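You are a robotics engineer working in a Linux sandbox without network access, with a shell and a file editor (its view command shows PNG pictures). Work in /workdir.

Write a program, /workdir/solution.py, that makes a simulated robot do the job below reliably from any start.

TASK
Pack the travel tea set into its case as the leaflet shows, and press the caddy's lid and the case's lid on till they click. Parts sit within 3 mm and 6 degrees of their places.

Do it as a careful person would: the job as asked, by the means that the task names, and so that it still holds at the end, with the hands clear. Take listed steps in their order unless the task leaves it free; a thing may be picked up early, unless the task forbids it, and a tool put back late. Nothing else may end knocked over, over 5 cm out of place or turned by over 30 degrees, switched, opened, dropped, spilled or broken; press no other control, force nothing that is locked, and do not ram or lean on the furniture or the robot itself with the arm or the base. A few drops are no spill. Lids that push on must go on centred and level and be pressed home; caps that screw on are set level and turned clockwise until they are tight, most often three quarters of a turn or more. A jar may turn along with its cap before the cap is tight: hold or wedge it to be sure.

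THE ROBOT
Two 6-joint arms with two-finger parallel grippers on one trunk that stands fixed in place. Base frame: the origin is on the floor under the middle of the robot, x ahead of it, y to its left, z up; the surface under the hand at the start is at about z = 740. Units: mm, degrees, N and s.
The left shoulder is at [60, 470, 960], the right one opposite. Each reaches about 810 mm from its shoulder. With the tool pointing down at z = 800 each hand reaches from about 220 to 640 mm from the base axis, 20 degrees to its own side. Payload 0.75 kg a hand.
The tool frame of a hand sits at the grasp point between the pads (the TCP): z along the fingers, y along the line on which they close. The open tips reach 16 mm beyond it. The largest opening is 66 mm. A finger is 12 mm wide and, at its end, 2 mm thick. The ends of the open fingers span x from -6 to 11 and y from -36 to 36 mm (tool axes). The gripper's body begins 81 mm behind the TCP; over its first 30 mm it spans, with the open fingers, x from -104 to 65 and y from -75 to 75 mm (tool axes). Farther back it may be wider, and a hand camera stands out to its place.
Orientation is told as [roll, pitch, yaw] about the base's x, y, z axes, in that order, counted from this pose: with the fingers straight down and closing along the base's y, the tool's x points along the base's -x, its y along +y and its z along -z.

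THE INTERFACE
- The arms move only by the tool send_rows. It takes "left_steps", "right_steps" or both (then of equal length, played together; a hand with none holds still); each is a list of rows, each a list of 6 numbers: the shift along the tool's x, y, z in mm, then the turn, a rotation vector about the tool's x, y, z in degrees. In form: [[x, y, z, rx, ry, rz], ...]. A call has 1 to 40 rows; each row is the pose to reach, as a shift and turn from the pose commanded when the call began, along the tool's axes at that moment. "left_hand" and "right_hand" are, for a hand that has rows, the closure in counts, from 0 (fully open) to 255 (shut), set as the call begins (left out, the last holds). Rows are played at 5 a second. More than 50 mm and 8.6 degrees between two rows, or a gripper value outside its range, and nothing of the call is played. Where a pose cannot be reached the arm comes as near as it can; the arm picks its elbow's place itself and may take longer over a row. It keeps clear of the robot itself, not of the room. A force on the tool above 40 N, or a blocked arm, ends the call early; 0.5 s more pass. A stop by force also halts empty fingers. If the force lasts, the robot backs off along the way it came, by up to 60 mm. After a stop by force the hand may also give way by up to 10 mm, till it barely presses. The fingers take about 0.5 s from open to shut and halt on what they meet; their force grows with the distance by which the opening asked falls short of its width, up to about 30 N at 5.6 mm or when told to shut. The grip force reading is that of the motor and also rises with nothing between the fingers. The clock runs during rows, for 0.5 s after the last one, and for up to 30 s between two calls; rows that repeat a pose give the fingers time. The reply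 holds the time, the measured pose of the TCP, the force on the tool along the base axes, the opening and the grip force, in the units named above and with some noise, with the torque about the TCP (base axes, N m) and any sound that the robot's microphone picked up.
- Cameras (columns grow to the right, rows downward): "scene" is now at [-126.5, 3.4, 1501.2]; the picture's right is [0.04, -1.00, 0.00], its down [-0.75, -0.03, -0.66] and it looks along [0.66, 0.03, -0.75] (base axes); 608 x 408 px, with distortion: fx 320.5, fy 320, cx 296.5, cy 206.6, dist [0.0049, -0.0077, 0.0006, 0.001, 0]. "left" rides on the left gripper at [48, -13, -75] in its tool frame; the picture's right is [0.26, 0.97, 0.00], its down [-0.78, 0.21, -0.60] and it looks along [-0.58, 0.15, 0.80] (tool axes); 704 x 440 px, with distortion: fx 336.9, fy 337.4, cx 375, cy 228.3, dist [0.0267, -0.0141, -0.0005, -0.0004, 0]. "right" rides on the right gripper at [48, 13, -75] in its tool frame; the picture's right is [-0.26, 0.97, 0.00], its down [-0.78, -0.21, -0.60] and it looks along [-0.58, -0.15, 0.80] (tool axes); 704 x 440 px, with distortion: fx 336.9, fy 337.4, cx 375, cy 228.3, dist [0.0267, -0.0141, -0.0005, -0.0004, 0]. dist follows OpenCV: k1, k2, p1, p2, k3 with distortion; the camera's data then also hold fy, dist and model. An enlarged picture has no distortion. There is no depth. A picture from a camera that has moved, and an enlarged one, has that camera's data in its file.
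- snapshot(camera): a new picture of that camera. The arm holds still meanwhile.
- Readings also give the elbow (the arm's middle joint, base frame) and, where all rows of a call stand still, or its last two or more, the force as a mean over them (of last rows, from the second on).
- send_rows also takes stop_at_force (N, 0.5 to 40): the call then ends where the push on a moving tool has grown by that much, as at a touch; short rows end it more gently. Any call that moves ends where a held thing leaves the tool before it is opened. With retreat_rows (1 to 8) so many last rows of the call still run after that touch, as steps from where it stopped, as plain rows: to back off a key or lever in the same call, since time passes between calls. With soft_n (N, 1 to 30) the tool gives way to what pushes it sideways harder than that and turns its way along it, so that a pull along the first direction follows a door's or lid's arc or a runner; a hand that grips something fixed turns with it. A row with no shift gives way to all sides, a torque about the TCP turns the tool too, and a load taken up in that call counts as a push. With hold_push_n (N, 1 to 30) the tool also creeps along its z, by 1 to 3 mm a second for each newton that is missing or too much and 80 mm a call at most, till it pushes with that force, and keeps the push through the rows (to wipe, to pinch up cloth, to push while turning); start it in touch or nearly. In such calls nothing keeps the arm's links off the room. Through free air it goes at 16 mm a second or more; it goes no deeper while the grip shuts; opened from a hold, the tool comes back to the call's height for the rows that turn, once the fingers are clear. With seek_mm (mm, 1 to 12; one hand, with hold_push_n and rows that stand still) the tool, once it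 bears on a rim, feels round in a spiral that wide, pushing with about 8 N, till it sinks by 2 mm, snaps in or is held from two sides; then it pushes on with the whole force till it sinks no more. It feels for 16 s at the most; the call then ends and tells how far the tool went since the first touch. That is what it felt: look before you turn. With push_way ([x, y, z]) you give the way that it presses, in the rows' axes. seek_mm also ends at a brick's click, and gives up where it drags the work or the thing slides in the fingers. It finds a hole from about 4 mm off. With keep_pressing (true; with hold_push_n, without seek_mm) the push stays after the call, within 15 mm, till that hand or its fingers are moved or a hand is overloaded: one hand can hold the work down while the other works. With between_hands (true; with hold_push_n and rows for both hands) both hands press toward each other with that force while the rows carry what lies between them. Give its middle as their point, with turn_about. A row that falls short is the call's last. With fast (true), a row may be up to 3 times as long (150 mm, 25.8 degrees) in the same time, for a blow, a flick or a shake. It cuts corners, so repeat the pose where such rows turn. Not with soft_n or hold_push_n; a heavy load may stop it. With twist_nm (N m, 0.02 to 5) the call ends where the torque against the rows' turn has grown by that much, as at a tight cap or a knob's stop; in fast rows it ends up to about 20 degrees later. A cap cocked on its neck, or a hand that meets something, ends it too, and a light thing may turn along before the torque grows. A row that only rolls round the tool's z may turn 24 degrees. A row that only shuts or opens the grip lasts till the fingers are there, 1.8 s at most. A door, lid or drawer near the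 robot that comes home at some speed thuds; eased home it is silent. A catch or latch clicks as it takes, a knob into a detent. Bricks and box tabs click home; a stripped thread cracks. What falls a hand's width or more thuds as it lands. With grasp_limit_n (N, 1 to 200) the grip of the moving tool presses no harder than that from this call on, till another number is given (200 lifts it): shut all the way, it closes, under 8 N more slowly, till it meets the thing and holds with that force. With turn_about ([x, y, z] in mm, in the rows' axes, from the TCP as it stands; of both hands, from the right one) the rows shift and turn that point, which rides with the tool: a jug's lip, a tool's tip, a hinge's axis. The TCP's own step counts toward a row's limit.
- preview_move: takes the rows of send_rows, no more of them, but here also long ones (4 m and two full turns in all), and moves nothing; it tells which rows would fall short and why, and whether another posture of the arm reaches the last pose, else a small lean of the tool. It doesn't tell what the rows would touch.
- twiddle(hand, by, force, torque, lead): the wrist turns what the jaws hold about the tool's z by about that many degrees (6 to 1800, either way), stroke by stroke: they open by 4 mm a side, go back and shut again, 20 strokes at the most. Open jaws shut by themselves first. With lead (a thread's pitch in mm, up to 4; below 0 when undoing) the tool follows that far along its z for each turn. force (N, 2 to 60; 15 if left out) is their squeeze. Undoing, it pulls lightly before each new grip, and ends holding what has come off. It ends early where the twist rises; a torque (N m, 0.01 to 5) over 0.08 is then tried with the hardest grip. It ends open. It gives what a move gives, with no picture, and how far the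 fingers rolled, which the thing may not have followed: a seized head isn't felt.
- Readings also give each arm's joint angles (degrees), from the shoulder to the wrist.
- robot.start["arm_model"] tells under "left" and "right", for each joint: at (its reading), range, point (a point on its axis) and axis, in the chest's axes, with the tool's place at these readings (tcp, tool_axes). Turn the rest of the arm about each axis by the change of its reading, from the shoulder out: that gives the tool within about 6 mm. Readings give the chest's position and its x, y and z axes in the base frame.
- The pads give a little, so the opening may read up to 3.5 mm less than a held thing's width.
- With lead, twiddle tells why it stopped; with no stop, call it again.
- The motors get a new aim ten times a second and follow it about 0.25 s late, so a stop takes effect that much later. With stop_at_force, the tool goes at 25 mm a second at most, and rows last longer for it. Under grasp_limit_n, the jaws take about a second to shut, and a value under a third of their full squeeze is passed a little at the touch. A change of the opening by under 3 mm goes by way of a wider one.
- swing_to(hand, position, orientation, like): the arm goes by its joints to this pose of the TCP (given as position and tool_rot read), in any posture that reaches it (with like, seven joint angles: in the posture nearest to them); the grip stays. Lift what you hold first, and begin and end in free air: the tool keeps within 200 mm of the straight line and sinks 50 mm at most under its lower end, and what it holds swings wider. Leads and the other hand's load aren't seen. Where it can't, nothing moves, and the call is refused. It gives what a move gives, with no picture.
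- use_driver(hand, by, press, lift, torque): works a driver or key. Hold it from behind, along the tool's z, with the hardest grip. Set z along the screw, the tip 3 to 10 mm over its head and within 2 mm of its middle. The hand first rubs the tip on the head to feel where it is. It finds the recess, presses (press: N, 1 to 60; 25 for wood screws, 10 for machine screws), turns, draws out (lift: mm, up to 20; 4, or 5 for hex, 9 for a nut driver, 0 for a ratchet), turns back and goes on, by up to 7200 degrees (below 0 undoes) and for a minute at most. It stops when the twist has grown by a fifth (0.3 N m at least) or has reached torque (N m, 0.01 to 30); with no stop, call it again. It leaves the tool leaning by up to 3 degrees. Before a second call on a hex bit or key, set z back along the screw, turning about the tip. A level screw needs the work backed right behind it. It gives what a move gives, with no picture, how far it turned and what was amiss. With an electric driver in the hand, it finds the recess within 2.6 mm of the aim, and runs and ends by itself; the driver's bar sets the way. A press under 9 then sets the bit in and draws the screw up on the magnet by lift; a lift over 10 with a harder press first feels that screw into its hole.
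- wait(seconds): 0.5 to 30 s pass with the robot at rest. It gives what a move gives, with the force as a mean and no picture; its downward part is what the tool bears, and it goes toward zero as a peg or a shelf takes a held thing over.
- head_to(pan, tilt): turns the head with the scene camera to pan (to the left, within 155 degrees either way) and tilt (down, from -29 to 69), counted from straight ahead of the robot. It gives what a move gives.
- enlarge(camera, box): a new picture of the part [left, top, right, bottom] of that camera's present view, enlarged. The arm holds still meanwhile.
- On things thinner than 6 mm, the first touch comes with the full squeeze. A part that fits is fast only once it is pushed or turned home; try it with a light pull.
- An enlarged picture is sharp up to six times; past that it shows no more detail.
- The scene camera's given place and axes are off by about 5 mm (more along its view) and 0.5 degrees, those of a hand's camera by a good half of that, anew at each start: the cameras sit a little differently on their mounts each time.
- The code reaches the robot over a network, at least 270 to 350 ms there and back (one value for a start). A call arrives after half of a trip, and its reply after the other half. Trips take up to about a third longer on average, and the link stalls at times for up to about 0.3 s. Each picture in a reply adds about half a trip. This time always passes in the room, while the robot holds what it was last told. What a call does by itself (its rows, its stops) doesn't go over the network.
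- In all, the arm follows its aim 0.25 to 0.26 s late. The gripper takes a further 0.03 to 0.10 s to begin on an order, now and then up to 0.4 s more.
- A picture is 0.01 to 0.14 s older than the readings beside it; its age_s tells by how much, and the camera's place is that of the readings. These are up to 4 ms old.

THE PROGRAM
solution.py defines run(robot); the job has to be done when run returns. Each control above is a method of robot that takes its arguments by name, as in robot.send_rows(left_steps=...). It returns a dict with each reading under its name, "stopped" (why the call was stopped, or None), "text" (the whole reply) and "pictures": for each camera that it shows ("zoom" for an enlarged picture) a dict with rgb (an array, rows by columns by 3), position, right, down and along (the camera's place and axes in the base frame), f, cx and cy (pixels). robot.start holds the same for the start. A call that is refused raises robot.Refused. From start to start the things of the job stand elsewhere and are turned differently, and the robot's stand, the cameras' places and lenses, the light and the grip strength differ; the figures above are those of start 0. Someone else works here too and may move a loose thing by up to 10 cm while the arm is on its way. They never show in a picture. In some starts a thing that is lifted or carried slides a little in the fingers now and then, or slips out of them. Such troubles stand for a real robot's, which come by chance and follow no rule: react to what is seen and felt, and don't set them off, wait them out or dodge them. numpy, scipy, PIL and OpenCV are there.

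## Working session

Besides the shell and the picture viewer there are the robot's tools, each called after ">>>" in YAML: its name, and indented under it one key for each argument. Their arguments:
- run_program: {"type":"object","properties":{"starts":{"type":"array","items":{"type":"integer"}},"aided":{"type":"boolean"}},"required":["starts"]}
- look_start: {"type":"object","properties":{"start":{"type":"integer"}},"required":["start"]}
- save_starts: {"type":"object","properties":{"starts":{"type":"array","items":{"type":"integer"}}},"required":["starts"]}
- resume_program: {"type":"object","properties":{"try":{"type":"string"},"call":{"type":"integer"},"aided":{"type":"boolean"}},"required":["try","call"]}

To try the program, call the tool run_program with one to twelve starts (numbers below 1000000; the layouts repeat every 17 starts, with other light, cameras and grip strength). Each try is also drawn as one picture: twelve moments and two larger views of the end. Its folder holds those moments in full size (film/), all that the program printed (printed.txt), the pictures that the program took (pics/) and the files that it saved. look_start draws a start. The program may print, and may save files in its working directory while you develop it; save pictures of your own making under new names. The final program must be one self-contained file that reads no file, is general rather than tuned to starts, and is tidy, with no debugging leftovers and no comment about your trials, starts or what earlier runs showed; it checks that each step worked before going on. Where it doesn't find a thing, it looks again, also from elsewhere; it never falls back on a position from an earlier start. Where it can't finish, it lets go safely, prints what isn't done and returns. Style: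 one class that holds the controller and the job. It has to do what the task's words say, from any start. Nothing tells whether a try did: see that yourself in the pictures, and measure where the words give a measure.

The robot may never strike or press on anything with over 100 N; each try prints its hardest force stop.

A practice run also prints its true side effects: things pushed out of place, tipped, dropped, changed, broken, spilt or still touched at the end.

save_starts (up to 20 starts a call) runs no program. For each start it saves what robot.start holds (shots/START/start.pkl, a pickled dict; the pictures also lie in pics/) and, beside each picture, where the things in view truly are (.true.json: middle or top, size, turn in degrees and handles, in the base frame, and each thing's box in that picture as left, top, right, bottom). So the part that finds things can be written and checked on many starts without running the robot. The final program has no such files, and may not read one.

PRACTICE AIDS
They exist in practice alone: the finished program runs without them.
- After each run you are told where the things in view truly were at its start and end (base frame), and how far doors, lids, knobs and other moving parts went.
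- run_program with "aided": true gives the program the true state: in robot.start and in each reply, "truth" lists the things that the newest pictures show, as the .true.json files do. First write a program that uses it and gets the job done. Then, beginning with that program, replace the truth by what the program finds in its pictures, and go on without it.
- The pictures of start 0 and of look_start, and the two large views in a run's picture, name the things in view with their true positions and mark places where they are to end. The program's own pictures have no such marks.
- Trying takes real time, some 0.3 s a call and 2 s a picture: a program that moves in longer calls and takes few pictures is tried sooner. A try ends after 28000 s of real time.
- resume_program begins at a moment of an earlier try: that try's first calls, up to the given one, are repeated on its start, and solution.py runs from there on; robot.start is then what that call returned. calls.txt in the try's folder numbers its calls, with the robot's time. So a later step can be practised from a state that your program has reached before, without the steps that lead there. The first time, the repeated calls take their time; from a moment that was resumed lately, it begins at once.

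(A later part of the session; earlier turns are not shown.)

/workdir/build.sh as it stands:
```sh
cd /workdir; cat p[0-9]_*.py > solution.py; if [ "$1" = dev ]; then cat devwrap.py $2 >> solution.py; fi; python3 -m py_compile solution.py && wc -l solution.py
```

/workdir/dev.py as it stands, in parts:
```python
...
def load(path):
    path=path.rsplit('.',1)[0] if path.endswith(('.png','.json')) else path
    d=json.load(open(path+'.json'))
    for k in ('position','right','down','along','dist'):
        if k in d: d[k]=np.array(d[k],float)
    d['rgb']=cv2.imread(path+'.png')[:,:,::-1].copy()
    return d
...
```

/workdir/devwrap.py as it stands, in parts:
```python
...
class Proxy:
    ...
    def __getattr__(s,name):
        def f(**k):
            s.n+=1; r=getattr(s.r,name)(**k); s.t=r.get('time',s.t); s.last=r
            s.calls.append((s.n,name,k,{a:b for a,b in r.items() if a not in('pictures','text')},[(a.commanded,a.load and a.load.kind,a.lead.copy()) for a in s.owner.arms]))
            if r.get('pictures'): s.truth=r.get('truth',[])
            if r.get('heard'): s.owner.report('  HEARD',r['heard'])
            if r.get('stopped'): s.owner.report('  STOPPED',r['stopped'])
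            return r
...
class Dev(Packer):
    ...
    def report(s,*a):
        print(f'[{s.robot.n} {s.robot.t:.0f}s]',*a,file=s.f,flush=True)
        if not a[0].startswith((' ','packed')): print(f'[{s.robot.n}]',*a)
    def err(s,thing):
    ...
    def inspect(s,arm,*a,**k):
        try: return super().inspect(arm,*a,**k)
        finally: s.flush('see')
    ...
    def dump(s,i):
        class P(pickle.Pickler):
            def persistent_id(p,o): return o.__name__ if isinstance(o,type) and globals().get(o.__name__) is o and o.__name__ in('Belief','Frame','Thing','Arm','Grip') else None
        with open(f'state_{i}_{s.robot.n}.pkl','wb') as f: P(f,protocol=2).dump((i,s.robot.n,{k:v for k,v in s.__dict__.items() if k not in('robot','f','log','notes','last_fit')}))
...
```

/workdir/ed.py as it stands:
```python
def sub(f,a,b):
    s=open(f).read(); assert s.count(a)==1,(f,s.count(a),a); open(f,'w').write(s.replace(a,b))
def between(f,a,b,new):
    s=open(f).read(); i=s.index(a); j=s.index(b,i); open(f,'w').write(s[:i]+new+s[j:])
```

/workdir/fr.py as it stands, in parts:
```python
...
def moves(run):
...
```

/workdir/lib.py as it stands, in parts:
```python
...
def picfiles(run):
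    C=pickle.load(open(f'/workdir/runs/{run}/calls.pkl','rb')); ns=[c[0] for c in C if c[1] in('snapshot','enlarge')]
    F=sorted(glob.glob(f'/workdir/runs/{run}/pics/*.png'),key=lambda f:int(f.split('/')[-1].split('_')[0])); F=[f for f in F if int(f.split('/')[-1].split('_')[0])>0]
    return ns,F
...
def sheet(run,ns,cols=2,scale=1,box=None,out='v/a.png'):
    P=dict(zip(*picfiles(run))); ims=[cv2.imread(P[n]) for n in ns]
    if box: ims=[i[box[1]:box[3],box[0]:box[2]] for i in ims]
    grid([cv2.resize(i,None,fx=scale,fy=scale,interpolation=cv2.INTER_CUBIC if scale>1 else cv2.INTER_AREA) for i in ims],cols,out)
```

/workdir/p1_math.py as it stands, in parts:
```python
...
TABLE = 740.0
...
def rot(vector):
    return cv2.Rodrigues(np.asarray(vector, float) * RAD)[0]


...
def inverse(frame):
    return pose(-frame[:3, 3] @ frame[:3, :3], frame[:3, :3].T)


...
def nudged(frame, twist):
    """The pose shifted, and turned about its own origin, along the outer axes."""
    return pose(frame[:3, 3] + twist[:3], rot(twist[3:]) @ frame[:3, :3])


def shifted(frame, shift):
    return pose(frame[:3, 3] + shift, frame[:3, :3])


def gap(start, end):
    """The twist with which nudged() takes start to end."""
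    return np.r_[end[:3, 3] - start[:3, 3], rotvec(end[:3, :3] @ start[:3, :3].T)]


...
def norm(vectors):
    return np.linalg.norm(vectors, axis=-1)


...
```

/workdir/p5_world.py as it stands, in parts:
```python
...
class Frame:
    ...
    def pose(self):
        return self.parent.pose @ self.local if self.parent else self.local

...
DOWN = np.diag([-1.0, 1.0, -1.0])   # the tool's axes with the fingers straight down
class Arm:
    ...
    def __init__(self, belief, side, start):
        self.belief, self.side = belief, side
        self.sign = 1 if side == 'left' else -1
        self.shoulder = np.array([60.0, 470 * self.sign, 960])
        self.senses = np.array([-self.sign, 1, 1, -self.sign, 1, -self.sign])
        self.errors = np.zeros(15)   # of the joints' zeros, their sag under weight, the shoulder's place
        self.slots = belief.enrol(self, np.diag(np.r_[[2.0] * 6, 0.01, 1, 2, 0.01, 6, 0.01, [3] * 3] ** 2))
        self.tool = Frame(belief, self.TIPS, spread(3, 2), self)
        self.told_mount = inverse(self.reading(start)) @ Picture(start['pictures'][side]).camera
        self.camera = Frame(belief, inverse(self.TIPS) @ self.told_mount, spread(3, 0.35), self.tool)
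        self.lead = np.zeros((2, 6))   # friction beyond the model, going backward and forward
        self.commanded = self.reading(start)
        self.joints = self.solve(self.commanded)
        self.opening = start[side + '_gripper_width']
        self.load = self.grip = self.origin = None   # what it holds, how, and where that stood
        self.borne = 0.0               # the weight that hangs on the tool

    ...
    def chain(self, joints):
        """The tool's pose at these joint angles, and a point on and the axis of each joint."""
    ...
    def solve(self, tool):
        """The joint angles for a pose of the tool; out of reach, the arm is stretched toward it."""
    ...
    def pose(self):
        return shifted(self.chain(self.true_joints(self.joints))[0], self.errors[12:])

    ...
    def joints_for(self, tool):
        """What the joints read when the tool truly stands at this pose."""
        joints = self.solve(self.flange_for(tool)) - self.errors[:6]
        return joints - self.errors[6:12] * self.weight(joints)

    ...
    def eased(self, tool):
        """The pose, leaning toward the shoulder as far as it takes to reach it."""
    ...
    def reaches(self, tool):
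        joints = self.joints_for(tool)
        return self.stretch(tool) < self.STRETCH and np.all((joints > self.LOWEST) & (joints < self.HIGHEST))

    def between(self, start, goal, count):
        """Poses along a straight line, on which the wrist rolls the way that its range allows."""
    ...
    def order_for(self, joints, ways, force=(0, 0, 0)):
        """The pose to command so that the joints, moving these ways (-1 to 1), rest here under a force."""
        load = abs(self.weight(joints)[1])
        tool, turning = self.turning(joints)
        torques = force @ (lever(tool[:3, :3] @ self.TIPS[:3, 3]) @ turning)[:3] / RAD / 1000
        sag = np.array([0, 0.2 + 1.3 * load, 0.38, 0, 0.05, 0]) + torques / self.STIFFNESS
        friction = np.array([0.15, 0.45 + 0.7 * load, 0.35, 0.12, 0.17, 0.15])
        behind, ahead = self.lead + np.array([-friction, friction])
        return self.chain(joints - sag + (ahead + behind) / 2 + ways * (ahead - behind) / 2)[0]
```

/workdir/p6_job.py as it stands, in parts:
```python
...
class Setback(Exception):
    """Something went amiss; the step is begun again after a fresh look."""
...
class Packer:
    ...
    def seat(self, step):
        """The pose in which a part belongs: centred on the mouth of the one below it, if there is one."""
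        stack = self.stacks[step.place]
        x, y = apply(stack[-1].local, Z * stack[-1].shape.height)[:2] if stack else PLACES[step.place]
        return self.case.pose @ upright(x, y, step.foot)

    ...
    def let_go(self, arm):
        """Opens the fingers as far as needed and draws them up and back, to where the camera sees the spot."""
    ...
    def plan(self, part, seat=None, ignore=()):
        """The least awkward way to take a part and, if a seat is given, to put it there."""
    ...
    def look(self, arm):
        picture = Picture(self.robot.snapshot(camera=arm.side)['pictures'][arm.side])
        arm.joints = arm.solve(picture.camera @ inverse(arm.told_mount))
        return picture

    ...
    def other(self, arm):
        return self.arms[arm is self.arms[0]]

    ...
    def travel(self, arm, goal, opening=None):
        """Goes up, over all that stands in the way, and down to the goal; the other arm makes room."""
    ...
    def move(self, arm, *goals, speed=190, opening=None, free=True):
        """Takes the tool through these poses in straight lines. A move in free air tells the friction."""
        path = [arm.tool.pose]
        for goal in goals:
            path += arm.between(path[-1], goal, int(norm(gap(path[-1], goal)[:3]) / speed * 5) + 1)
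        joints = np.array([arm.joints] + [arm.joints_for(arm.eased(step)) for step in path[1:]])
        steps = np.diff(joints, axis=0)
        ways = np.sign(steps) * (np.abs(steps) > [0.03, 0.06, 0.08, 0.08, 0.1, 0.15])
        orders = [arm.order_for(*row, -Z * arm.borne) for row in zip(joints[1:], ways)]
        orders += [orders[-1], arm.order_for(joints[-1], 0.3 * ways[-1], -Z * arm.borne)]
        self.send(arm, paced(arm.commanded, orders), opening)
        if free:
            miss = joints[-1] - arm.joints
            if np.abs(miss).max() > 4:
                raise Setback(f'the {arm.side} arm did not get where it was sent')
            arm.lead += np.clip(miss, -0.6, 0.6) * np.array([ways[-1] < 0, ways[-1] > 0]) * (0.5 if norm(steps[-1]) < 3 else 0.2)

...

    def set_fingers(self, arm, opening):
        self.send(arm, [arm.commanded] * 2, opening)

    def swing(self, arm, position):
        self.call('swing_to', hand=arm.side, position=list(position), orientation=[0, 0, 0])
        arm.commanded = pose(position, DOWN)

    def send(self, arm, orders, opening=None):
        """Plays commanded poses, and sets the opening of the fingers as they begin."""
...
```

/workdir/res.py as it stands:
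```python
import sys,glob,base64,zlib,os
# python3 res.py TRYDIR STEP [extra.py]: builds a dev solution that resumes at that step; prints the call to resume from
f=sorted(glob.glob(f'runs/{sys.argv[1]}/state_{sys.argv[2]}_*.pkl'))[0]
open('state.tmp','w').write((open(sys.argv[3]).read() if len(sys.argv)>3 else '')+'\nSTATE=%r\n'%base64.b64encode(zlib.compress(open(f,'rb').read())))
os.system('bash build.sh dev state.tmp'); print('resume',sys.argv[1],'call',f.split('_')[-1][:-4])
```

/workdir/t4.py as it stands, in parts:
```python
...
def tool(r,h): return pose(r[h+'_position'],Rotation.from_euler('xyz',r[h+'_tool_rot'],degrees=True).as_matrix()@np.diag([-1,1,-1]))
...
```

```bash
cd /workdir && cat runs/019_start17/log.txt | sed 's/  */ /g'
```

```text
[2 4s] [51.88 46.66 45.95 0.08 86.06 51.83] [52.03 45.52 47.75 -0. 85.01 52.03]
[3 6s] still q [ 0. 0.04 -0.3 -0.01 0.17 0. ] cmd [0. 0. 0. 0. 0. 0.] xyz [ 0.3 -0.4 1.22]
[4 7s] still q [ 0. 0.03 -0.32 -0.01 0.16 0. ] cmd [0. 0. 0. 0. 0. 0.] xyz [ 0.38 -0.48 1.41]
[5 8s] still q [-0.01 0.07 -0.41 0.02 0.19 -0. ] cmd [0. 0. 0. 0. 0. 0.] xyz [ 0.51 -0.62 1.5 ]
[6 9s] still q [-0. 0.06 -0.42 0.02 0.18 -0. ] cmd [0. 0. 0. 0. 0. 0.] xyz [ 0.51 -0.71 1.6 ]
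[7 10s] still q [-0. 0.1 -0.49 0.02 0.2 -0. ] cmd [0. 0. 0. 0. 0. 0.] xyz [ 0.61 -0.82 1.6 ]
[8 12s] still q [ 0. 0.1 -0.5 0.02 0.2 -0. ] cmd [0. 0. 0. 0. 0. 0.] xyz [ 0.6 -0.9 1.7]
[9 13s] wait q [ 0.01 0.1 -0.5 0.02 0.2 0. ] cmd [0. 0. 0. 0. 0. 0.] xyz [ 0.51 -1. 1.7 ]
[10 14s] wait q [ 0.01 0.1 -0.5 0.02 0.2 0. ] cmd [0. 0. 0. 0. 0. 0.] xyz [ 0.51 -1. 1.7 ]
[11 16s] wait q [ 0.01 0.13 -0.55 0.02 0.23 0. ] cmd [0. 0. 0. 0. 0. 0.] xyz [ 0.53 -1.03 1.61]
[12 17s] wait q [ 0.02 0.17 -0.62 0.02 0.28 0.01] cmd [0. 0. 0. 0. 0. 0.] xyz [ 0.51 -1.1 1.6 ]
[13 20s] still10 q [ 0.02 0.18 -0.62 0.02 0.27 0.01] cmd [0. 0. 0. 0. 0. 0.] xyz [ 0.51 -1.1 1.5 ]
[14 22s] still10 q [ 0.01 0.2 -0.62 0.08 0.26 0. ] cmd [0. 0. 0. 0. 0. 0.] xyz [ 0.5 -1.19 1.31]
[15 24s] j2step q [ 0.01 0.21 -0.42 -0.09 0.05 0.01] cmd [ 0. -0.8 0. -0. -0. 0. ] xyz [ 0.9 -0.79 0.12]
[16 24s] still q [ 0.02 0.2 -0.39 -0.09 0.08 0.01] cmd [ 0. -0.8 0. -0. -0. 0. ] xyz [ 0.73 -0.72 0.11]
[17 26s] j2step q [ 0.04 0.18 0.48 -0.19 -0.41 -0.02] cmd [ 0. -0. 0. 0. -0. 0.] xyz [-0.1 0.61 -4.3 ]
[18 27s] still q [ 0.06 0.17 0.49 -0.18 -0.4 -0.01] cmd [ 0. -0. 0. 0. -0. 0.] xyz [-0.29 0.5 -4.21]
[19 28s] j2step q [ 0.08 0.15 0.49 -0.19 -0.25 -0. ] cmd [ 0. -0.8 0. 0. -0. 0. ] xyz [-0.73 0.82 -4.08]
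[20 29s] still q [ 0.08 0.14 0.49 -0.19 -0.24 -0. ] cmd [ 0. -0.8 0. 0. -0. 0. ] xyz [-0.82 0.81 -3.98]
[21 30s] j2step q [ 0.09 0.08 0.48 -0.19 -0.12 0. ] cmd [ 0. -0. 0. -0. -0. 0.] xyz [-1.09 0.99 -3.3 ]
[22 31s] still q [ 0.07 0.08 0.41 -0.13 -0.09 -0.01] cmd [ 0. -0. 0. -0. -0. 0.] xyz [-0.99 0.87 -3. ]
[23 32s] z q [ 0.06 0.08 0.6 -0.12 -0.49 -0.01] cmd [ 0. 0.06 0.47 -0. -0.52 0. ] xyz [-0.5 0.37 -3.9 ]
[24 33s] z q [ 0.06 0.07 1.17 -0.12 -1.11 -0.01] cmd [ 0. 0.12 0.92 -0. -1.04 0. ] xyz [-0.52 0.4 -6.81]
[25 34s] z q [ 0.07 0.04 2.02 -0.12 -1.83 -0.01] cmd [ 0. 0.2 1.36 -0. -1.55 0. ] xyz [ -1.1 0.88 -10.98]
[26 35s] z q [ 0.06 0.04 2.59 -0.11 -2.33 -0.01] cmd [ 0. 0.28 1.78 -0. -2.06 0. ] xyz [ -1.33 1.32 -13.89]
[27 36s] z q [ 0.08 0.02 3.26 -0.11 -2.96 -0.01] cmd [ 0. 0.37 2.2 -0. -2.56 0. ] xyz [ -1.73 1.62 -17.29]
[28 37s] z q [ 0.06 0.01 3.28 -0.1 -3.34 -0.01] cmd [ 0. 0.46 2.6 -0. -3.06 0. ] xyz [ -0.83 0.71 -17.19]
[29 38s] z q [ 0.07 -0.01 3.8 -0.1 -3.92 -0.01] cmd [ 0. 0.56 2.98 -0. -3.54 0. ] xyz [ -0.99 0.67 -19.79]
[30 39s] z q [ 0.07 -0.01 4.17 -0.1 -4.34 -0.01] cmd [ 0. 0.67 3.36 -0. -4.03 0. ] xyz [ -1.02 0.71 -21.7 ]
[31 40s] z q [ 0.09 -0.03 4.54 -0.11 -4.85 -0. ] cmd [ 0. 0.78 3.72 -0. -4.51 0. ] xyz [ -0.93 0.43 -23.4 ]
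```

```bash
cd /workdir && cat > e1.py <<'E'
def run(robot):
    np.set_printoptions(precision=2)
    d=Dev(robot); arm=d.arms[0]
    for a in d.arms: d.swing(a,d.PARKING*[1,a.sign,1])
    d.move(arm,pose((400,30,900),DOWN))
    for j,pre,step in ((0,1,.04),(2,1.5,.12),(4,1,.1),(1,3,.05),(5,1,.1)):
        c=arm.solve(arm.commanded); u=np.eye(6)[j]; E=[]
        for i in range(16):
            cmd=c+u*(pre+step*i); d.send(arm,[arm.chain(cmd)[0]]*2); E.append(arm.joints-cmd)
        E=np.array(E); d.report('  ramp',j+1,step,'\n e',E[:,j],'\n others start',E[0],'range',np.ptp(E,axis=0))
    pickle.dump(d.robot.calls,open('calls.pkl','wb'))
E
bash build.sh dev e1.py
```

```text
1498 solution.py
```

>>> run_program:
  starts: [17]
  aided: true

```text
start 17: the program ran to its end; ended at 105 s after 83 calls; force stops 0; side effects: none; picture: runs/020_start17/film.png
truly, at the start (base frame, mm): fitted travel case middle [525.0, -20.0, 759.0], turned -90.0 degrees; glass pitcher middle [370.0, -205.0, 767.0], turned -94.0 degrees; travel teapot middle [378.0, -345.0, 763.0], turned -100.0 degrees; china strainer middle [418.0, -506.0, 755.0], turned -179.0 degrees; travel teapot lid middle [352.0, -73.0, 754.0], turned -162.0 degrees; travel cup middle [652.0, 153.0, 755.0], turned 75.0 degrees; travel cup middle [426.0, 393.0, 755.0], turned -159.0 degrees; travel cup middle [524.0, 281.0, 755.0], turned -41.0 degrees; travel cup middle [372.0, 109.0, 755.0], turned -96.0 degrees; travel cup middle [316.0, 384.0, 755.0], turned -176.0 degrees; travel cup middle [522.0, 387.0, 755.0], turned 65.0 degrees; pocket caddy middle [323.0, 227.0, 769.0], turned -166.0 degrees; clay persimmon middle [375.0, 42.0, 755.0], turned 166.0 degrees; bamboo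 leaf scoop middle [296.0, -252.0, 748.0], turned -100.0 degrees; pocket caddy lid middle [441.0, 250.0, 748.0], turned -180.0 degrees; travel case lid middle [582.0, -300.0, 786.0], turned 158.0 degrees
truly, at the end (base frame, mm): fitted travel case middle [525.0, -20.0, 759.0], turned -90.0 degrees; glass pitcher middle [370.0, -205.0, 767.0], turned -94.0 degrees; travel teapot middle [378.0, -345.0, 763.0], turned -100.0 degrees; china strainer middle [418.0, -506.0, 755.0], turned -179.0 degrees; travel teapot lid middle [352.0, -73.0, 754.0], turned -162.0 degrees; travel cup middle [652.0, 153.0, 755.0], turned 75.0 degrees; travel cup middle [426.0, 393.0, 755.0], turned -159.0 degrees; travel cup middle [524.0, 281.0, 755.0], turned -41.0 degrees; travel cup middle [372.0, 109.0, 755.0], turned -96.0 degrees; travel cup middle [316.0, 384.0, 755.0], turned -176.0 degrees; travel cup middle [522.0, 387.0, 755.0], turned 65.0 degrees; pocket caddy middle [323.0, 227.0, 769.0], turned -166.0 degrees; clay persimmon middle [375.0, 42.0, 755.0], turned 166.0 degrees; bamboo leaf scoop middle [296.0, -252.0, 748.0], turned -100.0 degrees; pocket caddy lid middle [441.0, 250.0, 748.0], turned -180.0 degrees; travel case lid middle [582.0, -300.0, 786.0], turned 158.0 degrees
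```

```bash
cd /workdir && cat runs/020_start17/log.txt | sed 's/  */ /g'
```

```text
[19 27s] ramp 1 0.04 
 e [-0.16 -0.12 -0.15 -0.2 -0.18 -0.2 -0.22 -0.24 -0.25 -0.21 -0.24 -0.26 -0.29 -0.26 -0.2 -0.17] 
 others start [-0.16 0.57 1.15 0.17 -0.09 -0. ] range [0.18 0.16 0.44 0.14 0.35 0.13]
[35 46s] ramp 3 0.12 
 e [0.53 0.78 0.68 0.53 0.42 0.3 0.35 0.21 0.11 0.68 0.64 0.47 0.35 0.25 0.16 0.5 ] 
 others start [-0.17 0.67 0.53 0.08 -0.35 0.09] range [0.13 0.15 0.68 0.12 0.37 0.05]
[51 66s] ramp 5 0.1 
 e [-0.26 -0.22 -0.31 -0.42 0.2 0.09 -0.06 -0.18 -0.28 -0.45 0.34 0.31 0.17 -0.08 -0.16 -0.37] 
 others start [-0.05 0.81 0.55 0.1 -0.26 0.08] range [0.04 0.11 0.41 0.05 0.8 0.01]
[67 85s] ramp 2 0.05 
 e [-0.01 -0.02 -0.1 -0.12 -0.14 -0.15 0.11 0.25 0.19 0.18 0.34 0.38 0.38 0.34 0.32 0.49] 
 others start [-0.01 -0.01 1.14 0.08 -0.66 0.11] range [0.04 0.64 0.54 0.07 0.5 0.04]
[83 104s] ramp 6 0.1 
 e [ 0.08 -0.01 -0.11 -0.2 -0.21 -0.33 -0.43 -0.53 -0.53 -0.63 -0.42 -0.23 -0.3 -0. -0.1 -0.2 ] 
 others start [ 0. 0.59 0.63 -0.11 -0.1 0.08] range [0.06 0.18 0.2 0.16 0.62 0.71]
```

```bash
cd /workdir && cat > t1.py <<'E'
from fr import *
M=moves('020_start17')[1:]
for k,name in ((1,'j3'),(2,'j5'),(4,'j6')):
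    S=M[16*k:16*k+16]; print(name,S[0]['q'])
    for j in (1,2,4,5): print('  e',j+1,np.array([m['q'][j]-m['cmd'][-1][j] for m in S]))
    print('  Fx',np.array([m['f'][0] for m in S]),'\n  Fz',np.array([m['f'][2] for m in S]))
E
python3 t1.py | sed 's/  */ /g'
```

```text
j3 [53.46 45.82 46.64 0.08 88.16 52.12]
 e 2 [0.67 0.65 0.66 0.71 0.7 0.72 0.69 0.73 0.75 0.75 0.74 0.79 0.79 0.79 0.8 0.8 ]
 e 3 [0.53 0.78 0.68 0.53 0.42 0.3 0.35 0.21 0.11 0.68 0.64 0.47 0.35 0.25 0.16 0.5 ]
 e 5 [-0.35 -0.37 -0.36 -0. 0. 0.01 -0.15 -0.07 -0.07 -0.27 -0.29 -0.31 -0.31 -0.27 -0.26 -0.31]
 e 6 [0.09 0.05 0.06 0.07 0.08 0.07 0.09 0.09 0.09 0.09 0.1 0.1 0.1 0.1 0.1 0.09]
 Fx [-0.3 4.2 3.8 -4.8 -2.2 0.1 4. -1.5 -1.6 6.1 4.9 -4.2 -2.8 -0.6 1.9 3.9] 
 Fz [-0.1 1.9 1.7 -0.9 0.8 1.5 3.3 0.4 0. 2.3 3.6 -0.6 0.2 0.2 1.2 3.4]
j5 [53.58 45.96 48.45 0.1 89.26 52.11]
 e 2 [0.81 0.84 0.83 0.84 0.87 0.87 0.86 0.89 0.9 0.87 0.88 0.93 0.91 0.9 0.92 0.92]
 e 3 [0.55 0.5 0.5 0.5 0.3 0.28 0.32 0.43 0.44 0.55 0.24 0.14 0.17 0.24 0.26 0.43]
 e 5 [-0.26 -0.22 -0.31 -0.42 0.2 0.09 -0.06 -0.18 -0.28 -0.45 0.34 0.31 0.17 -0.08 -0.16 -0.37]
 e 6 [0.08 0.08 0.08 0.08 0.08 0.08 0.08 0.08 0.08 0.08 0.08 0.08 0.08 0.08 0.08 0.07]
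 Fx [-2.1 -5.7 -2.4 -2.4 -9.1 -0.8 -1. 5.7 1.7 4.5 -9.4 -5.1 -3.4 2.5 2.7 5. ] 
 Fz [ 0.2 -1.8 -0.2 0.8 -2.2 0.1 0.3 2.9 1.7 2.9 -3.5 -1. -0.3 3.8 3.1 2.8]
j6 [53.63 49.49 48.53 -0.11 90.91 53.1 ]
 e 2 [0.59 0.64 0.64 0.68 0.67 0.69 0.7 0.72 0.74 0.76 0.75 0.75 0.75 0.75 0.77 0.77]
 e 3 [0.63 0.58 0.62 0.57 0.61 0.63 0.63 0.63 0.6 0.55 0.75 0.75 0.65 0.65 0.64 0.64]
 e 5 [-0.1 -0.23 -0.27 -0.24 -0.29 -0.28 -0.29 -0.3 -0.29 -0.25 -0.57 -0.16 0.05 0.03 0.02 0.02]
 e 6 [ 0.08 -0.01 -0.11 -0.2 -0.21 -0.33 -0.43 -0.53 -0.53 -0.63 -0.42 -0.23 -0.3 -0. -0.1 -0.2 ]
 Fx [-0.9 1.6 0.9 -5.6 -0.3 -1.2 -1. -1.5 -7.9 -1. 4.8 -5.1 -7.1 -0.4 -0.6 -1. ] 
 Fz [ 0.7 2.7 1.6 -0.8 1.2 1.6 0.8 0.7 -0.7 1.3 2.6 0. -0.3 1.2 0.7 1.1]
```

```bash
cd /workdir && cat > t1.py <<'E'
from fr import *
M=pickle.load(open('moves.pkl','rb'))
for j in range(6):
    rows=[]; last={}
    for m in M:
        dq=m['q'][j]-m['q0'][j]; key=(m['run'],m['arm'])
        if len(m['cmd'])<4 or abs(dq)<0.12: continue
        d=np.sign(dq); w=m['w'][1]
        if np.sign(m['cmd'][-3,j]-m['cmd'][-1,j])!=d or abs(m['cmd'][-3,j]-m['cmd'][-1,j])<1e-3: continue
        e=m['q'][j]-m['cmd'][-3,j]; big=np.abs(m['q']-m['q0']).max()>5
        r=e-[-.19*d,.15+1.45*w-d*(.65+.68*w),.32-.35*d,-.12*d,.1-.24*d,-.19*d][j]
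        if key in last and m['n']-last[key][2]<3 and not big: rows.append((r,last[key][0],last[key][1]==d,d))
        last[key]=(r,d,m['n'])
    R=np.array(rows,float); out=[]
    for same in (1,0):
        S=R[R[:,2]==same]; c=np.polyfit(S[:,1],S[:,0],1); out.append(f"n{len(S)} slope {c[0]:.2f} sd {S[:,0].std():.2f}")
    print('j',j+1,'same:',out[0],' opposite:',out[1],' mean+ %.2f mean- %.2f'%(R[R[:,3]>0,0].mean(),R[R[:,3]<0,0].mean()))
E
python3 t1.py
```

```text
j 1 same: n29 slope 0.03 sd 0.10  opposite: n92 slope -0.01 sd 0.10  mean+ 0.04 mean- -0.05
j 2 same: n334 slope 0.37 sd 0.24  opposite: n178 slope 0.20 sd 0.37  mean+ 0.05 mean- -0.03
j 3 same: n175 slope 0.15 sd 0.40  opposite: n300 slope 0.03 sd 0.40  mean+ -0.05 mean- -0.11
j 4 same: n33 slope 0.60 sd 0.21  opposite: n75 slope -0.46 sd 0.25  mean+ 0.06 mean- -0.12
j 5 same: n319 slope 0.21 sd 0.27  opposite: n256 slope 0.03 sd 0.32  mean+ 0.10 mean- -0.02
j 6 same: n35 slope 0.25 sd 0.31  opposite: n76 slope -0.25 sd 0.27  mean+ 0.04 mean- -0.11
```

```bash
cd /workdir && python3 - <<'E'
from ed import *
f='p5_world.py'
sub(f,"        self.lead = np.zeros((2, 6))   # friction beyond the model, going backward and forward\n","")
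between(f,"        sag = np.array([0, 0.2","\x00" if False else "        friction = np","        sag = np.array([0, 0.15 + 1.45 * load, 0.28, 0, 0.12, 0]) + torques / self.STIFFNESS\n")
s=open(f).read(); i=s.index("        friction = np"); s=s[:i]+"""        friction = np.array([0.16, 0.62 + 0.68 * load, 0.33, 0.08, 0.19, 0.14])
        return self.chain(joints - sag + ways * friction)[0]
"""; open(f,'w').write(s)
f='p6_job.py'
between(f,"        if free:\n","    def set_fingers",'''        if free and np.abs(joints[-1] - arm.joints).max() > 4:
            raise Setback(f'the {arm.side} arm did not get where it was sent')

    def settle(self, arm, goal, within=0.4, tries=6):
        """Corrects the pose till the readings agree with it."""
        bias = np.zeros(6)
        for attempt in range(tries):
            miss = gap(arm.tool.pose, arm.eased(goal))
            if norm(miss[:2]) < within and abs(miss[2]) < 3 * within and norm(miss[3:]) < 2 * within:
                break
            bias += 0.3 * miss * bool(attempt)
            self.move(arm, nudged(goal, bias), speed=40)

''')
sub(f,"in straight lines. A move in free air tells the friction.","in straight lines; in free air it has to arrive.")
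sub('devwrap.py',"a.lead.copy()","0")
E
cat > e1.py <<'E'
def insert(s,part,plan,step):
    np.set_printoptions(precision=2); arm=plan.arm; other=s.other(arm); shots=[]
    def goal(up): return shifted(s.seat(step) @ plan.turn @ inverse(part.local), Z * up)
    def shot(a,tag):
        p=s.look(a); shots.append(dict(n=s.robot.n,tag=tag,cam=a.camera.pose,case=s.case.pose,lid=part.pose,tool=a.tool.pose,opening=a.opening))
    def view(az,far,lean,z):
        az*=other.sign; c=s.case.place; d=rot(Z*az)@X
        return pose([c[0]-d[0]*far,c[1]-d[1]*far,TABLE+z],rot(Z*(az+14.5*other.sign))@rot(-Y*lean)@DOWN)
    V=[view(-125,250,25,50),view(-90,260,22,50),view(-50,260,8,40)]
    s.report('  reach',[other.reaches(v) for v in V],[other.joints_for(v).round() for v in V])
    s.park=lambda a:None
    for v in V: s.travel(other,v,opening=66); shot(other,'empty')
    s.travel(arm,goal(72)); s.inspect(arm,part); shot(other,'high')
    s.move(arm,goal(14),speed=50); s.settle(arm,goal(14)); s.inspect(arm,part)
    for v in V[::-1]: s.move(other,v); shot(other,'hover')
    s.move(arm,goal(10),speed=40); s.settle(arm,goal(10))
    for up in (5,0,-5):
        s.move(arm,goal(up),speed=20,free=False); s.report('  down',up,gap(goal(0),arm.tool.pose)); shot(other,'down')
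    s.inspect(arm,part); s.report('  truth',[t for t in s.robot.truth if 'case' in t['name']])
    joints=arm.joints_for(shifted(arm.tool.pose,-Z*2)); ways=np.sign(joints-arm.joints)*[0,1,1,0,0,0]; c=s.clicks
    for force in (6,12,18,23,27):
        r=s.send(arm,[arm.order_for(joints,ways,Z*(force-less)) for less in (3,1,0,0)]); s.report('  press',force,gap(goal(0),arm.tool.pose),r[arm.side+'_wrist_force'])
        if s.clicks>c: break
    shot(other,'pressed'); s.let_go(arm); shot(other,'end'); pickle.dump(shots,open('shots.pkl','wb')); raise SystemExit
Dev.insert=insert
_run=run
def run(robot):
    try: _run(robot)
    except SystemExit: pass
E
python3 res.py 018_start18 14 e1.py
```

```text
1516 solution.py
resume 018_start18 call 483
```

>>> resume_program:
  try: "018_start18"
  call: 483
  aided: true

```text
start 18: the program ran to its end; ended at 957 s after 144 calls; force stops 0; side effects: none; picture: runs/021_start18/film.png
truly, at the start (base frame, mm): fitted travel case middle [564.0, 94.0, 759.0], turned 97.0 degrees; glass pitcher middle [362.0, -51.0, 767.0], turned -109.0 degrees; travel teapot middle [377.0, -201.0, 763.0], turned -103.0 degrees; china strainer middle [351.0, -326.0, 755.0], turned 16.0 degrees; travel teapot lid middle [396.0, 48.0, 754.0], turned 180.0 degrees; travel cup middle [482.0, 263.0, 755.0], turned -90.0 degrees; travel cup middle [570.0, 329.0, 755.0], turned -120.0 degrees; travel cup middle [619.0, 483.0, 755.0], turned 176.0 degrees; travel cup middle [437.0, 522.0, 755.0], turned -106.0 degrees; travel cup middle [474.0, 392.0, 755.0], turned 26.0 degrees; travel cup middle [531.0, 522.0, 755.0], turned -86.0 degrees; pocket caddy middle [398.0, 285.0, 769.0], turned -114.0 degrees; clay persimmon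 middle [328.0, 487.0, 755.0], turned -77.0 degrees; bamboo leaf scoop middle [377.0, 170.0, 748.0], turned -35.0 degrees; pocket caddy lid middle [325.0, 276.0, 748.0], turned 90.0 degrees; travel case lid middle [582.0, -196.0, 786.0], turned 45.0 degrees
truly, at the end (base frame, mm): fitted travel case middle [363.0, 15.0, 759.0], turned 91.0 degrees; glass pitcher middle [344.0, -47.0, 775.0], turned -96.0 degrees; travel teapot middle [344.0, -48.0, 790.0], turned -89.0 degrees; travel teapot lid middle [344.0, -48.0, 816.0], turned 165.0 degrees; travel cup middle [330.0, 25.0, 769.0], turned -135.0 degrees; travel cup middle [329.0, 85.0, 769.0], turned -164.0 degrees; travel cup middle [330.0, 23.0, 789.0], turned 112.0 degrees; travel cup middle [329.0, 84.0, 779.0], turned -164.0 degrees; travel cup middle [330.0, 24.0, 779.0], turned -19.0 degrees; travel cup middle [328.0, 84.0, 789.0], turned -145.0 degrees; pocket caddy middle [392.0, 88.0, 777.0], turned -83.0 degrees; clay persimmon middle [395.0, 31.0, 782.0], turned -168.0 degrees; bamboo leaf scoop middle [406.0, -40.0, 779.0], turned -89.0 degrees; pocket caddy lid middle [392.0, 88.0, 806.0], turned 92.0 degrees; travel case lid middle [599.0, -180.0, 786.0], turned 44.0 degrees; travel set leaflet middle [792.0, 347.0, 873.0], turned -93.0 degrees
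[501] setback: the left arm did not get where it was sent
[527] setback: the left arm did not get where it was sent
[556] setback: the left arm did not get where it was sent
[589] setback: the left arm did not get where it was sent
[619] setback: the left arm did not get where it was sent
[619] giving up (the left arm did not get where it was sent); not done: case lid
```

```bash
cd /workdir && ls runs | tail -1 && cat runs/021*/log.txt | sed 's/  */ /g' | cut -c1-330
```

```text
021_start18
[483 0s] packed: pitcher
[483 0s] packed: teapot
[483 0s] packed: strainer
[483 0s] packed: teapot lid
[483 0s] packed: cup
[483 0s] packed: cup
[483 0s] packed: cup
[483 0s] packed: cup
[483 0s] packed: cup
[483 0s] packed: cup
[483 0s] packed: caddy
[483 0s] packed: caddy lid
[483 0s] packed: scoop
[483 0s] packed: persimmon
[486 771s] TRUE pitcher -1,-0,-0 | teapot -2,-0,0 | strainer -2,-0,0 | teapot lid -2,-0,0 | cup -1,-0,-0 | cup -1,-0,-0 | cup -3,-0,0 | cup -2,-0,-0 | cup -2,-0,-0 | cup -2,1,0 | caddy 0,-0,0 | persimmon -1,-0,3 TILT20 | scoop 0,-0,-0 | caddy lid 0,-0,-1
[486 771s] grasp case lid [ 582. -202.] right lean 5 cost 4
[488 774s] see case lid 0.70/236 [-0.7 -6.6 -0.2] t0/0
[490 777s] see case lid 0.67/204 [-0.8 -6.9 -0.3] t0/0
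[494 784s] width 17.8
[496 786s] see case lid 0.59/165 [-1.3 -6.9 -0.4] t1/1
[496 786s] reach [np.True_, np.True_, np.True_] [array([ 20., 43., 78., 28., 64., -102.]), array([ 24., 15., 130., 39., 28., -84.]), array([ 65., 10., 138., -10., 27., 40.])]
[501 797s] setback: the left arm did not get where it was sent
[503 798s] see case lid 0.59/165 [-0.64 -6.87 -0.73] t1/1
[509 807s] see case lid 0.70/226 [-1.92 -7.94 -0.34] t0/0
[516 807s] identify 2 lost [] case 0.63/235 [ 0.23 -5.1 0.55] t0/0 | case lid 0.65/300 [-1.76 -7.76 -0.33] t0/0
[516 807s] grasp case lid [ 584. -199.] right lean 5 cost 4
[518 815s] see case lid 0.70/226 [-1.89 -7.82 -0.39] t0/0
[520 817s] see case lid 0.67/205 [-1.76 -7.94 -0.37] t0/0
[524 824s] width 17.6
[526 826s] see case lid 0.58/164 [-2.28 -7.55 0.04] t1/1
[526 826s] reach [np.True_, np.True_, np.True_] [array([ 20., 43., 78., 28., 64., -102.]), array([ 24., 15., 130., 39., 28., -84.]), array([ 65., 9., 138., -10., 27., 40.])]
[527 830s] setback: the left arm did not get where it was sent
[529 832s] see case lid 0.58/163 [-2.53 -7.34 -0.25] t1/1
[535 841s] see case lid 0.69/226 [-2.14 -7.85 -0.29] t0/0
[542 841s] identify 2 lost [] case 0.62/238 [-0.31 -5.57 0.63] t0/0 | case lid 0.64/298 [-2.1 -7.79 -0.3 ] t0/0
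[542 841s] grasp case lid [ 586. -196.] right lean 5 cost 5
[544 848s] see case lid 0.70/226 [-2.16 -7.7 -0.3 ] t0/0
[546 851s] see case lid 0.66/202 [-2.1 -7.87 -0.36] t0/0
[553 862s] width 17.8
[555 864s] see case lid 0.61/157 [-2.11 -8.87 0.27] t1/1
[555 864s] reach [np.True_, np.True_, np.True_] [array([ 20., 43., 78., 28., 63., -102.]), array([ 24., 15., 130., 39., 28., -84.]), array([ 65., 9., 138., -10., 27., 40.])]
[556 866s] setback: the left arm did not get where it was sent
[558 868s] see case lid 0.60/158 [-2.83 -8.73 -0.75] t1/1
[564 877s] see case lid 0.70/227 [-2.43 -8.89 -0.34] t0/0
[571 877s] identify 2 lost [] case 0.62/238 [-0.5 -5.93 0.68] t0/0 | case lid 0.64/297 [-2.29 -8.91 -0.32] t0/0
[571 877s] grasp case lid [ 587. -193.] right lean 5 cost 6
[573 885s] see case lid 0.68/226 [-2.01 -8.72 -0.36] t0/0
[575 887s] see case lid 0.65/201 [-2.23 -8.91 -0.34] t0/0
[586 905s] width 17.6
[588 906s] see case lid 0.59/159 [-2.37 -9.18 -0.38] t1/1
[588 906s] reach [np.True_, np.True_, np.True_] [array([ 20., 43., 78., 28., 63., -102.]), array([ 24., 15., 130., 39., 28., -84.]), array([ 65., 9., 138., -10., 27., 40.])]
[589 909s] setback: the left arm did not get where it was sent
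[591 910s] see case lid 0.59/159 [-2.19 -9.31 0.02] t1/1
[597 919s] see case lid 0.69/224 [-3.16 -9.07 -0.33] t0/0
[604 919s] identify 2 lost [] case 0.62/238 [-1.16 -5.96 0.7 ] t0/0 | case lid 0.64/296 [-3.08 -9.23 -0.31] t0/0
[604 919s] grasp case lid [ 592. -192.] right lean 5 cost 7
[606 926s] see case lid 0.69/227 [-3.02 -9.53 -0.35] t0/0
[608 929s] see case lid 0.65/200 [-2.93 -9.61 -0.39] t0/0
[616 942s] width 17.6
[618 943s] see case lid 0.59/165 [-3.31 -9.31 0.17] t1/2
[618 943s] reach [np.True_, np.True_, np.True_] [array([ 20., 43., 78., 28., 63., -102.]), array([ 24., 15., 130., 39., 28., -83.]), array([ 65., 9., 138., -10., 27., 41.])]
[619 946s] setback: the left arm did not get where it was sent
[619 946s] giving up (the left arm did not get where it was sent); not done: case lid
[621 947s] see case lid 0.59/165 [-2.99 -9.05 0.05] t1/1
[627 956s] see case lid 0.69/227 [-3.93 -9.53 -0.36] t0/0
[627 956s] end
```

```bash
cd /workdir && cat > t1.py <<'E'
from fr import *
np.set_printoptions(precision=0)
for m in moves('021_start18'):
    if m['n'] in (499,501,527): print(m['n'],m['q0'],m['q'],m['f'],'\n',m['cmd'][::2])
E
python3 t1.py
```

```text
499 [  20.   43.   78.   28.   64. -102.] [ 24.  14. 130.  39.  28. -83.] [2.3, -1.2, -2.5] 
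 [[  20.   42.   77.   28.   64. -102.]
 [  21.   29.   98.   30.   50.  -95.]
 [  22.   21.  115.   33.   38.  -88.]
 [  24.   13.  130.   40.   28.  -83.]
 [  24.   13.  130.   39.   28.  -83.]]
501 [ 24.  14. 130.  39.  28. -83.] [ 56.   8. 139.  -3.  23.  17.] [1.2, -1.1, -1.5] 
 [[ 24.  13. 130.  39.  28. -83.]
 [ 34.   9. 135.  27.  22. -52.]
 [ 46.   7. 138.   9.  21. -12.]
 [ 59.   9. 138.  -6.  25.  25.]
 [ 65.  10. 137. -10.  28.  40.]]
527 [ 56.   8. 139.  -3.  24.  17.] [  21.   52.   58.   28.   75. -104.] [5.9, -2.7, 1.0] 
 [[  65.    9.  137.  -10.   27.   40.]
 [  50.   10.  135.    4.   25.   -1.]
 [  41.   15.  127.   16.   29.  -32.]
 [  33.   20.  118.   22.   36.  -56.]
 [  28.   26.  107.   25.   44.  -74.]
 [  23.   34.   93.   27.   53.  -90.]
 [  20.   42.   77.   28.   64. -102.]
 [  20.   42.   78.   28.   64. -102.]]
```

```bash
cd /workdir && python3 - <<'E'
import pickle,glob
from collections import Counter
K=Counter()
for f in glob.glob('runs/018_*/calls.pkl')+['runs/021_start18/calls.pkl']:
    for c in pickle.load(open(f,'rb')):
        for k in c[3]: K[k]+=1
        if '021' in f and c[0]==501: print({k:v for k,v in c[3].items() if k!='truth' and not k.startswith('right')})
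print({k:v for k,v in K.items() if v<1500})
E
sed -i "s/if a not in('pictures','text')/if a not in('pictures',)/" devwrap.py
```

```text
{'stopped': None, 'time': 796.9, 'left_position': [232.8, 224.4, 799.4], 'left_tool_rot': [-1.3, -9.7, -41.4], 'left_wrist_force': [1.2, -1.1, -1.5], 'left_ft_torque': [-0.2, -0.12, 0.04], 'left_gripper_width': 65.8, 'left_gripper_force': 0.1, 'left_joint angles': [55.6, 8.5, 0.0, 138.5, -2.9, 23.3, 16.6], 'left_elbow': [119.5, 384.7, 1245.9], 'left hand out of reach, approached as far as the arm can': "row 6 (row 6: the arm would meet the robot's body; short by 13.0 mm and 3.0 degrees)", "left joints allow a turn about the tool's z of": [0.0, -70.0], 'chest position': [-0.0, -0.1, 960.0], 'chest axes': [[1.0, 0.0, 0.0], [0.0, 1.0, 0.0], [0.0, 0.0, 1.0]], 'head pan, tilt': [0.1, 51.9]}
{'taken': 624, '4.17 times; it has an f, cx and cy of its own': 35, '4.16 times; it has an f, cx and cy of its own': 9, '4.20 times; it has an f, cx and cy of its own': 18, "left joints allow a turn about the tool's z of": 1050, "right joints allow a turn about the tool's z of": 863, 'left_mean force': 185, 'right_mean force': 185, 'heard': 4, '4.22 times; it has an f, cx and cy of its own': 8, '4.23 times; it has an f, cx and cy of its own': 8, 'stopped in row 1 (right hand)': 1, 'stopped in row 8 (right hand)': 1, '3.56 times; it has an f, cx and cy of its own': 20, '3.58 times; it has an f, cx and cy of its own': 10, '3.78 times; it has an f, cx and cy of its own': 28, '3.81 times; it has an f, cx and cy of its own': 14, 'left hand out of reach, approached as far as the arm can': 1}
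```

```bash
cd /workdir && sed -i "s/view(-50,260,8,40)/view(-68,255,10,50)/" e1.py && sed -i "s/        if not a\[0\].startswith((' ','packed'))/        if not a[0].startswith((' ','packed'))/; s/        print(f'\[{s.robot.n} {s.robot.t:.0f}s\]',\*a,file=s.f,flush=True)/        if s.robot.t: print(f'[{s.robot.n} {s.robot.t:.0f}s]',*a,file=s.f,flush=True)/" devwrap.py && sed -i "s/    try: _run(robot)/    Dev.clear_hands=lambda s:None; Dev.survey=lambda s:1\/0\n    try: _run(robot)/" e1.py && python3 res.py 018_start18 14 e1.py
```

```text
1517 solution.py
resume 018_start18 call 483
```

>>> resume_program:
  try: "018_start18"
  call: 483
  aided: true

```text
start 18: the program ran to its end; ended at 854 s after 60 calls; force stops 0; side effects: none; picture: runs/022_start18/film.png
truly, at the start (base frame, mm): fitted travel case middle [564.0, 94.0, 759.0], turned 97.0 degrees; glass pitcher middle [362.0, -51.0, 767.0], turned -109.0 degrees; travel teapot middle [377.0, -201.0, 763.0], turned -103.0 degrees; china strainer middle [351.0, -326.0, 755.0], turned 16.0 degrees; travel teapot lid middle [396.0, 48.0, 754.0], turned 180.0 degrees; travel cup middle [482.0, 263.0, 755.0], turned -90.0 degrees; travel cup middle [570.0, 329.0, 755.0], turned -120.0 degrees; travel cup middle [619.0, 483.0, 755.0], turned 176.0 degrees; travel cup middle [437.0, 522.0, 755.0], turned -106.0 degrees; travel cup middle [474.0, 392.0, 755.0], turned 26.0 degrees; travel cup middle [531.0, 522.0, 755.0], turned -86.0 degrees; pocket caddy middle [398.0, 285.0, 769.0], turned -114.0 degrees; clay persimmon middle [328.0, 487.0, 755.0], turned -77.0 degrees; bamboo leaf scoop middle [377.0, 170.0, 748.0], turned -35.0 degrees; pocket caddy lid middle [325.0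, 276.0, 748.0], turned 90.0 degrees; travel case lid middle [582.0, -196.0, 786.0], turned 45.0 degrees
truly, at the end (base frame, mm): fitted travel case middle [363.0, 15.0, 759.0], turned 91.0 degrees; travel case lid middle [363.0, 15.0, 816.0], turned 91.0 degrees; travel set leaflet middle [792.0, 347.0, 873.0], turned -93.0 degrees
```

```bash
cd /workdir && cat runs/022*/log.txt | sed 's/  */ /g' | cut -c1-330 | tail -n +5
```

```text
[496 787s] width 17.7
[498 789s] see case lid 0.60/166 [-0.9 -6.4 -0.2] t1/1
[498 789s] reach [np.True_, np.True_, np.True_] [array([ 20., 43., 78., 28., 64., -102.]), array([ 24., 15., 130., 39., 28., -84.]), array([ 46., 8., 137., 2., 26., -6.])]
[506 804s] see case lid 0.59/167 [ 0.67 -3.71 1. ] t1/1
[515 817s] see case lid 0.59/167 [ 0.58 -3.79 1.1 ] t0/0
[529 837s] down 5 [-0.3 1.35 8.76 0.46 -0.17 0.07]
[531 839s] down 0 [ 0.62 2.2 7.1 0.68 -0.32 0.13]
[533 842s] down -5 [ 0.74 3.07 2.19 0.9 -0.39 0.1 ]
[535 842s] see case lid 0.57/162 [ 0.23 -3.98 0.9 ] t1/1
[535 842s] truth [{'name': 'fitted travel case', 'centre': [363.0, 15.0, 759.0], 'size': [220.0, 140.0, 38.0], 'yaw': 91.0, 'tilt': 0, 'foot_top_z': [740.0, 778.0]}, {'name': 'travel case lid', 'centre': [364.0, 16.0, 818.0], 'size': [220.0, 140.0, 92.0], 'yaw': 91.0, 'tilt': 1, 'foot_top_z': [771.0, 865.0]}]
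[536 844s] press 6 [0.47 2.14 1.06 0.36 0.51 0.26] [-1.9, -2.3, 10.4]
[537 846s] press 12 [0.24 1.68 0.75 0.2 0.4 0.35] [1.1, 2.4, 17.0]
[538 848s] HEARD snap
[538 848s] press 18 [ 0.17 1.21 -1.94 0.08 0.19 0.54] [8.7, 15.8, 22.7]
[543 853s] end
```

```bash
cd /workdir; python3 -c "
from lib import *
S=pickle.load(open('runs/022_start18/shots.pkl','rb')); print([(s['n'],s['tag']) for s in S])
ns,F=picfiles('022_start18'); print(len(ns),len(F))
sheet('022_start18',[S[i]['n'] for i in (0,3,6,5,4,7,8,9,10)],3,0.72)"
```

```text
[(500, 'empty'), (502, 'empty'), (504, 'empty'), (507, 'high'), (517, 'hover'), (519, 'hover'), (521, 'hover'), (530, 'down'), (532, 'down'), (534, 'down'), (539, 'pressed'), (543, 'end')]
19 20
```

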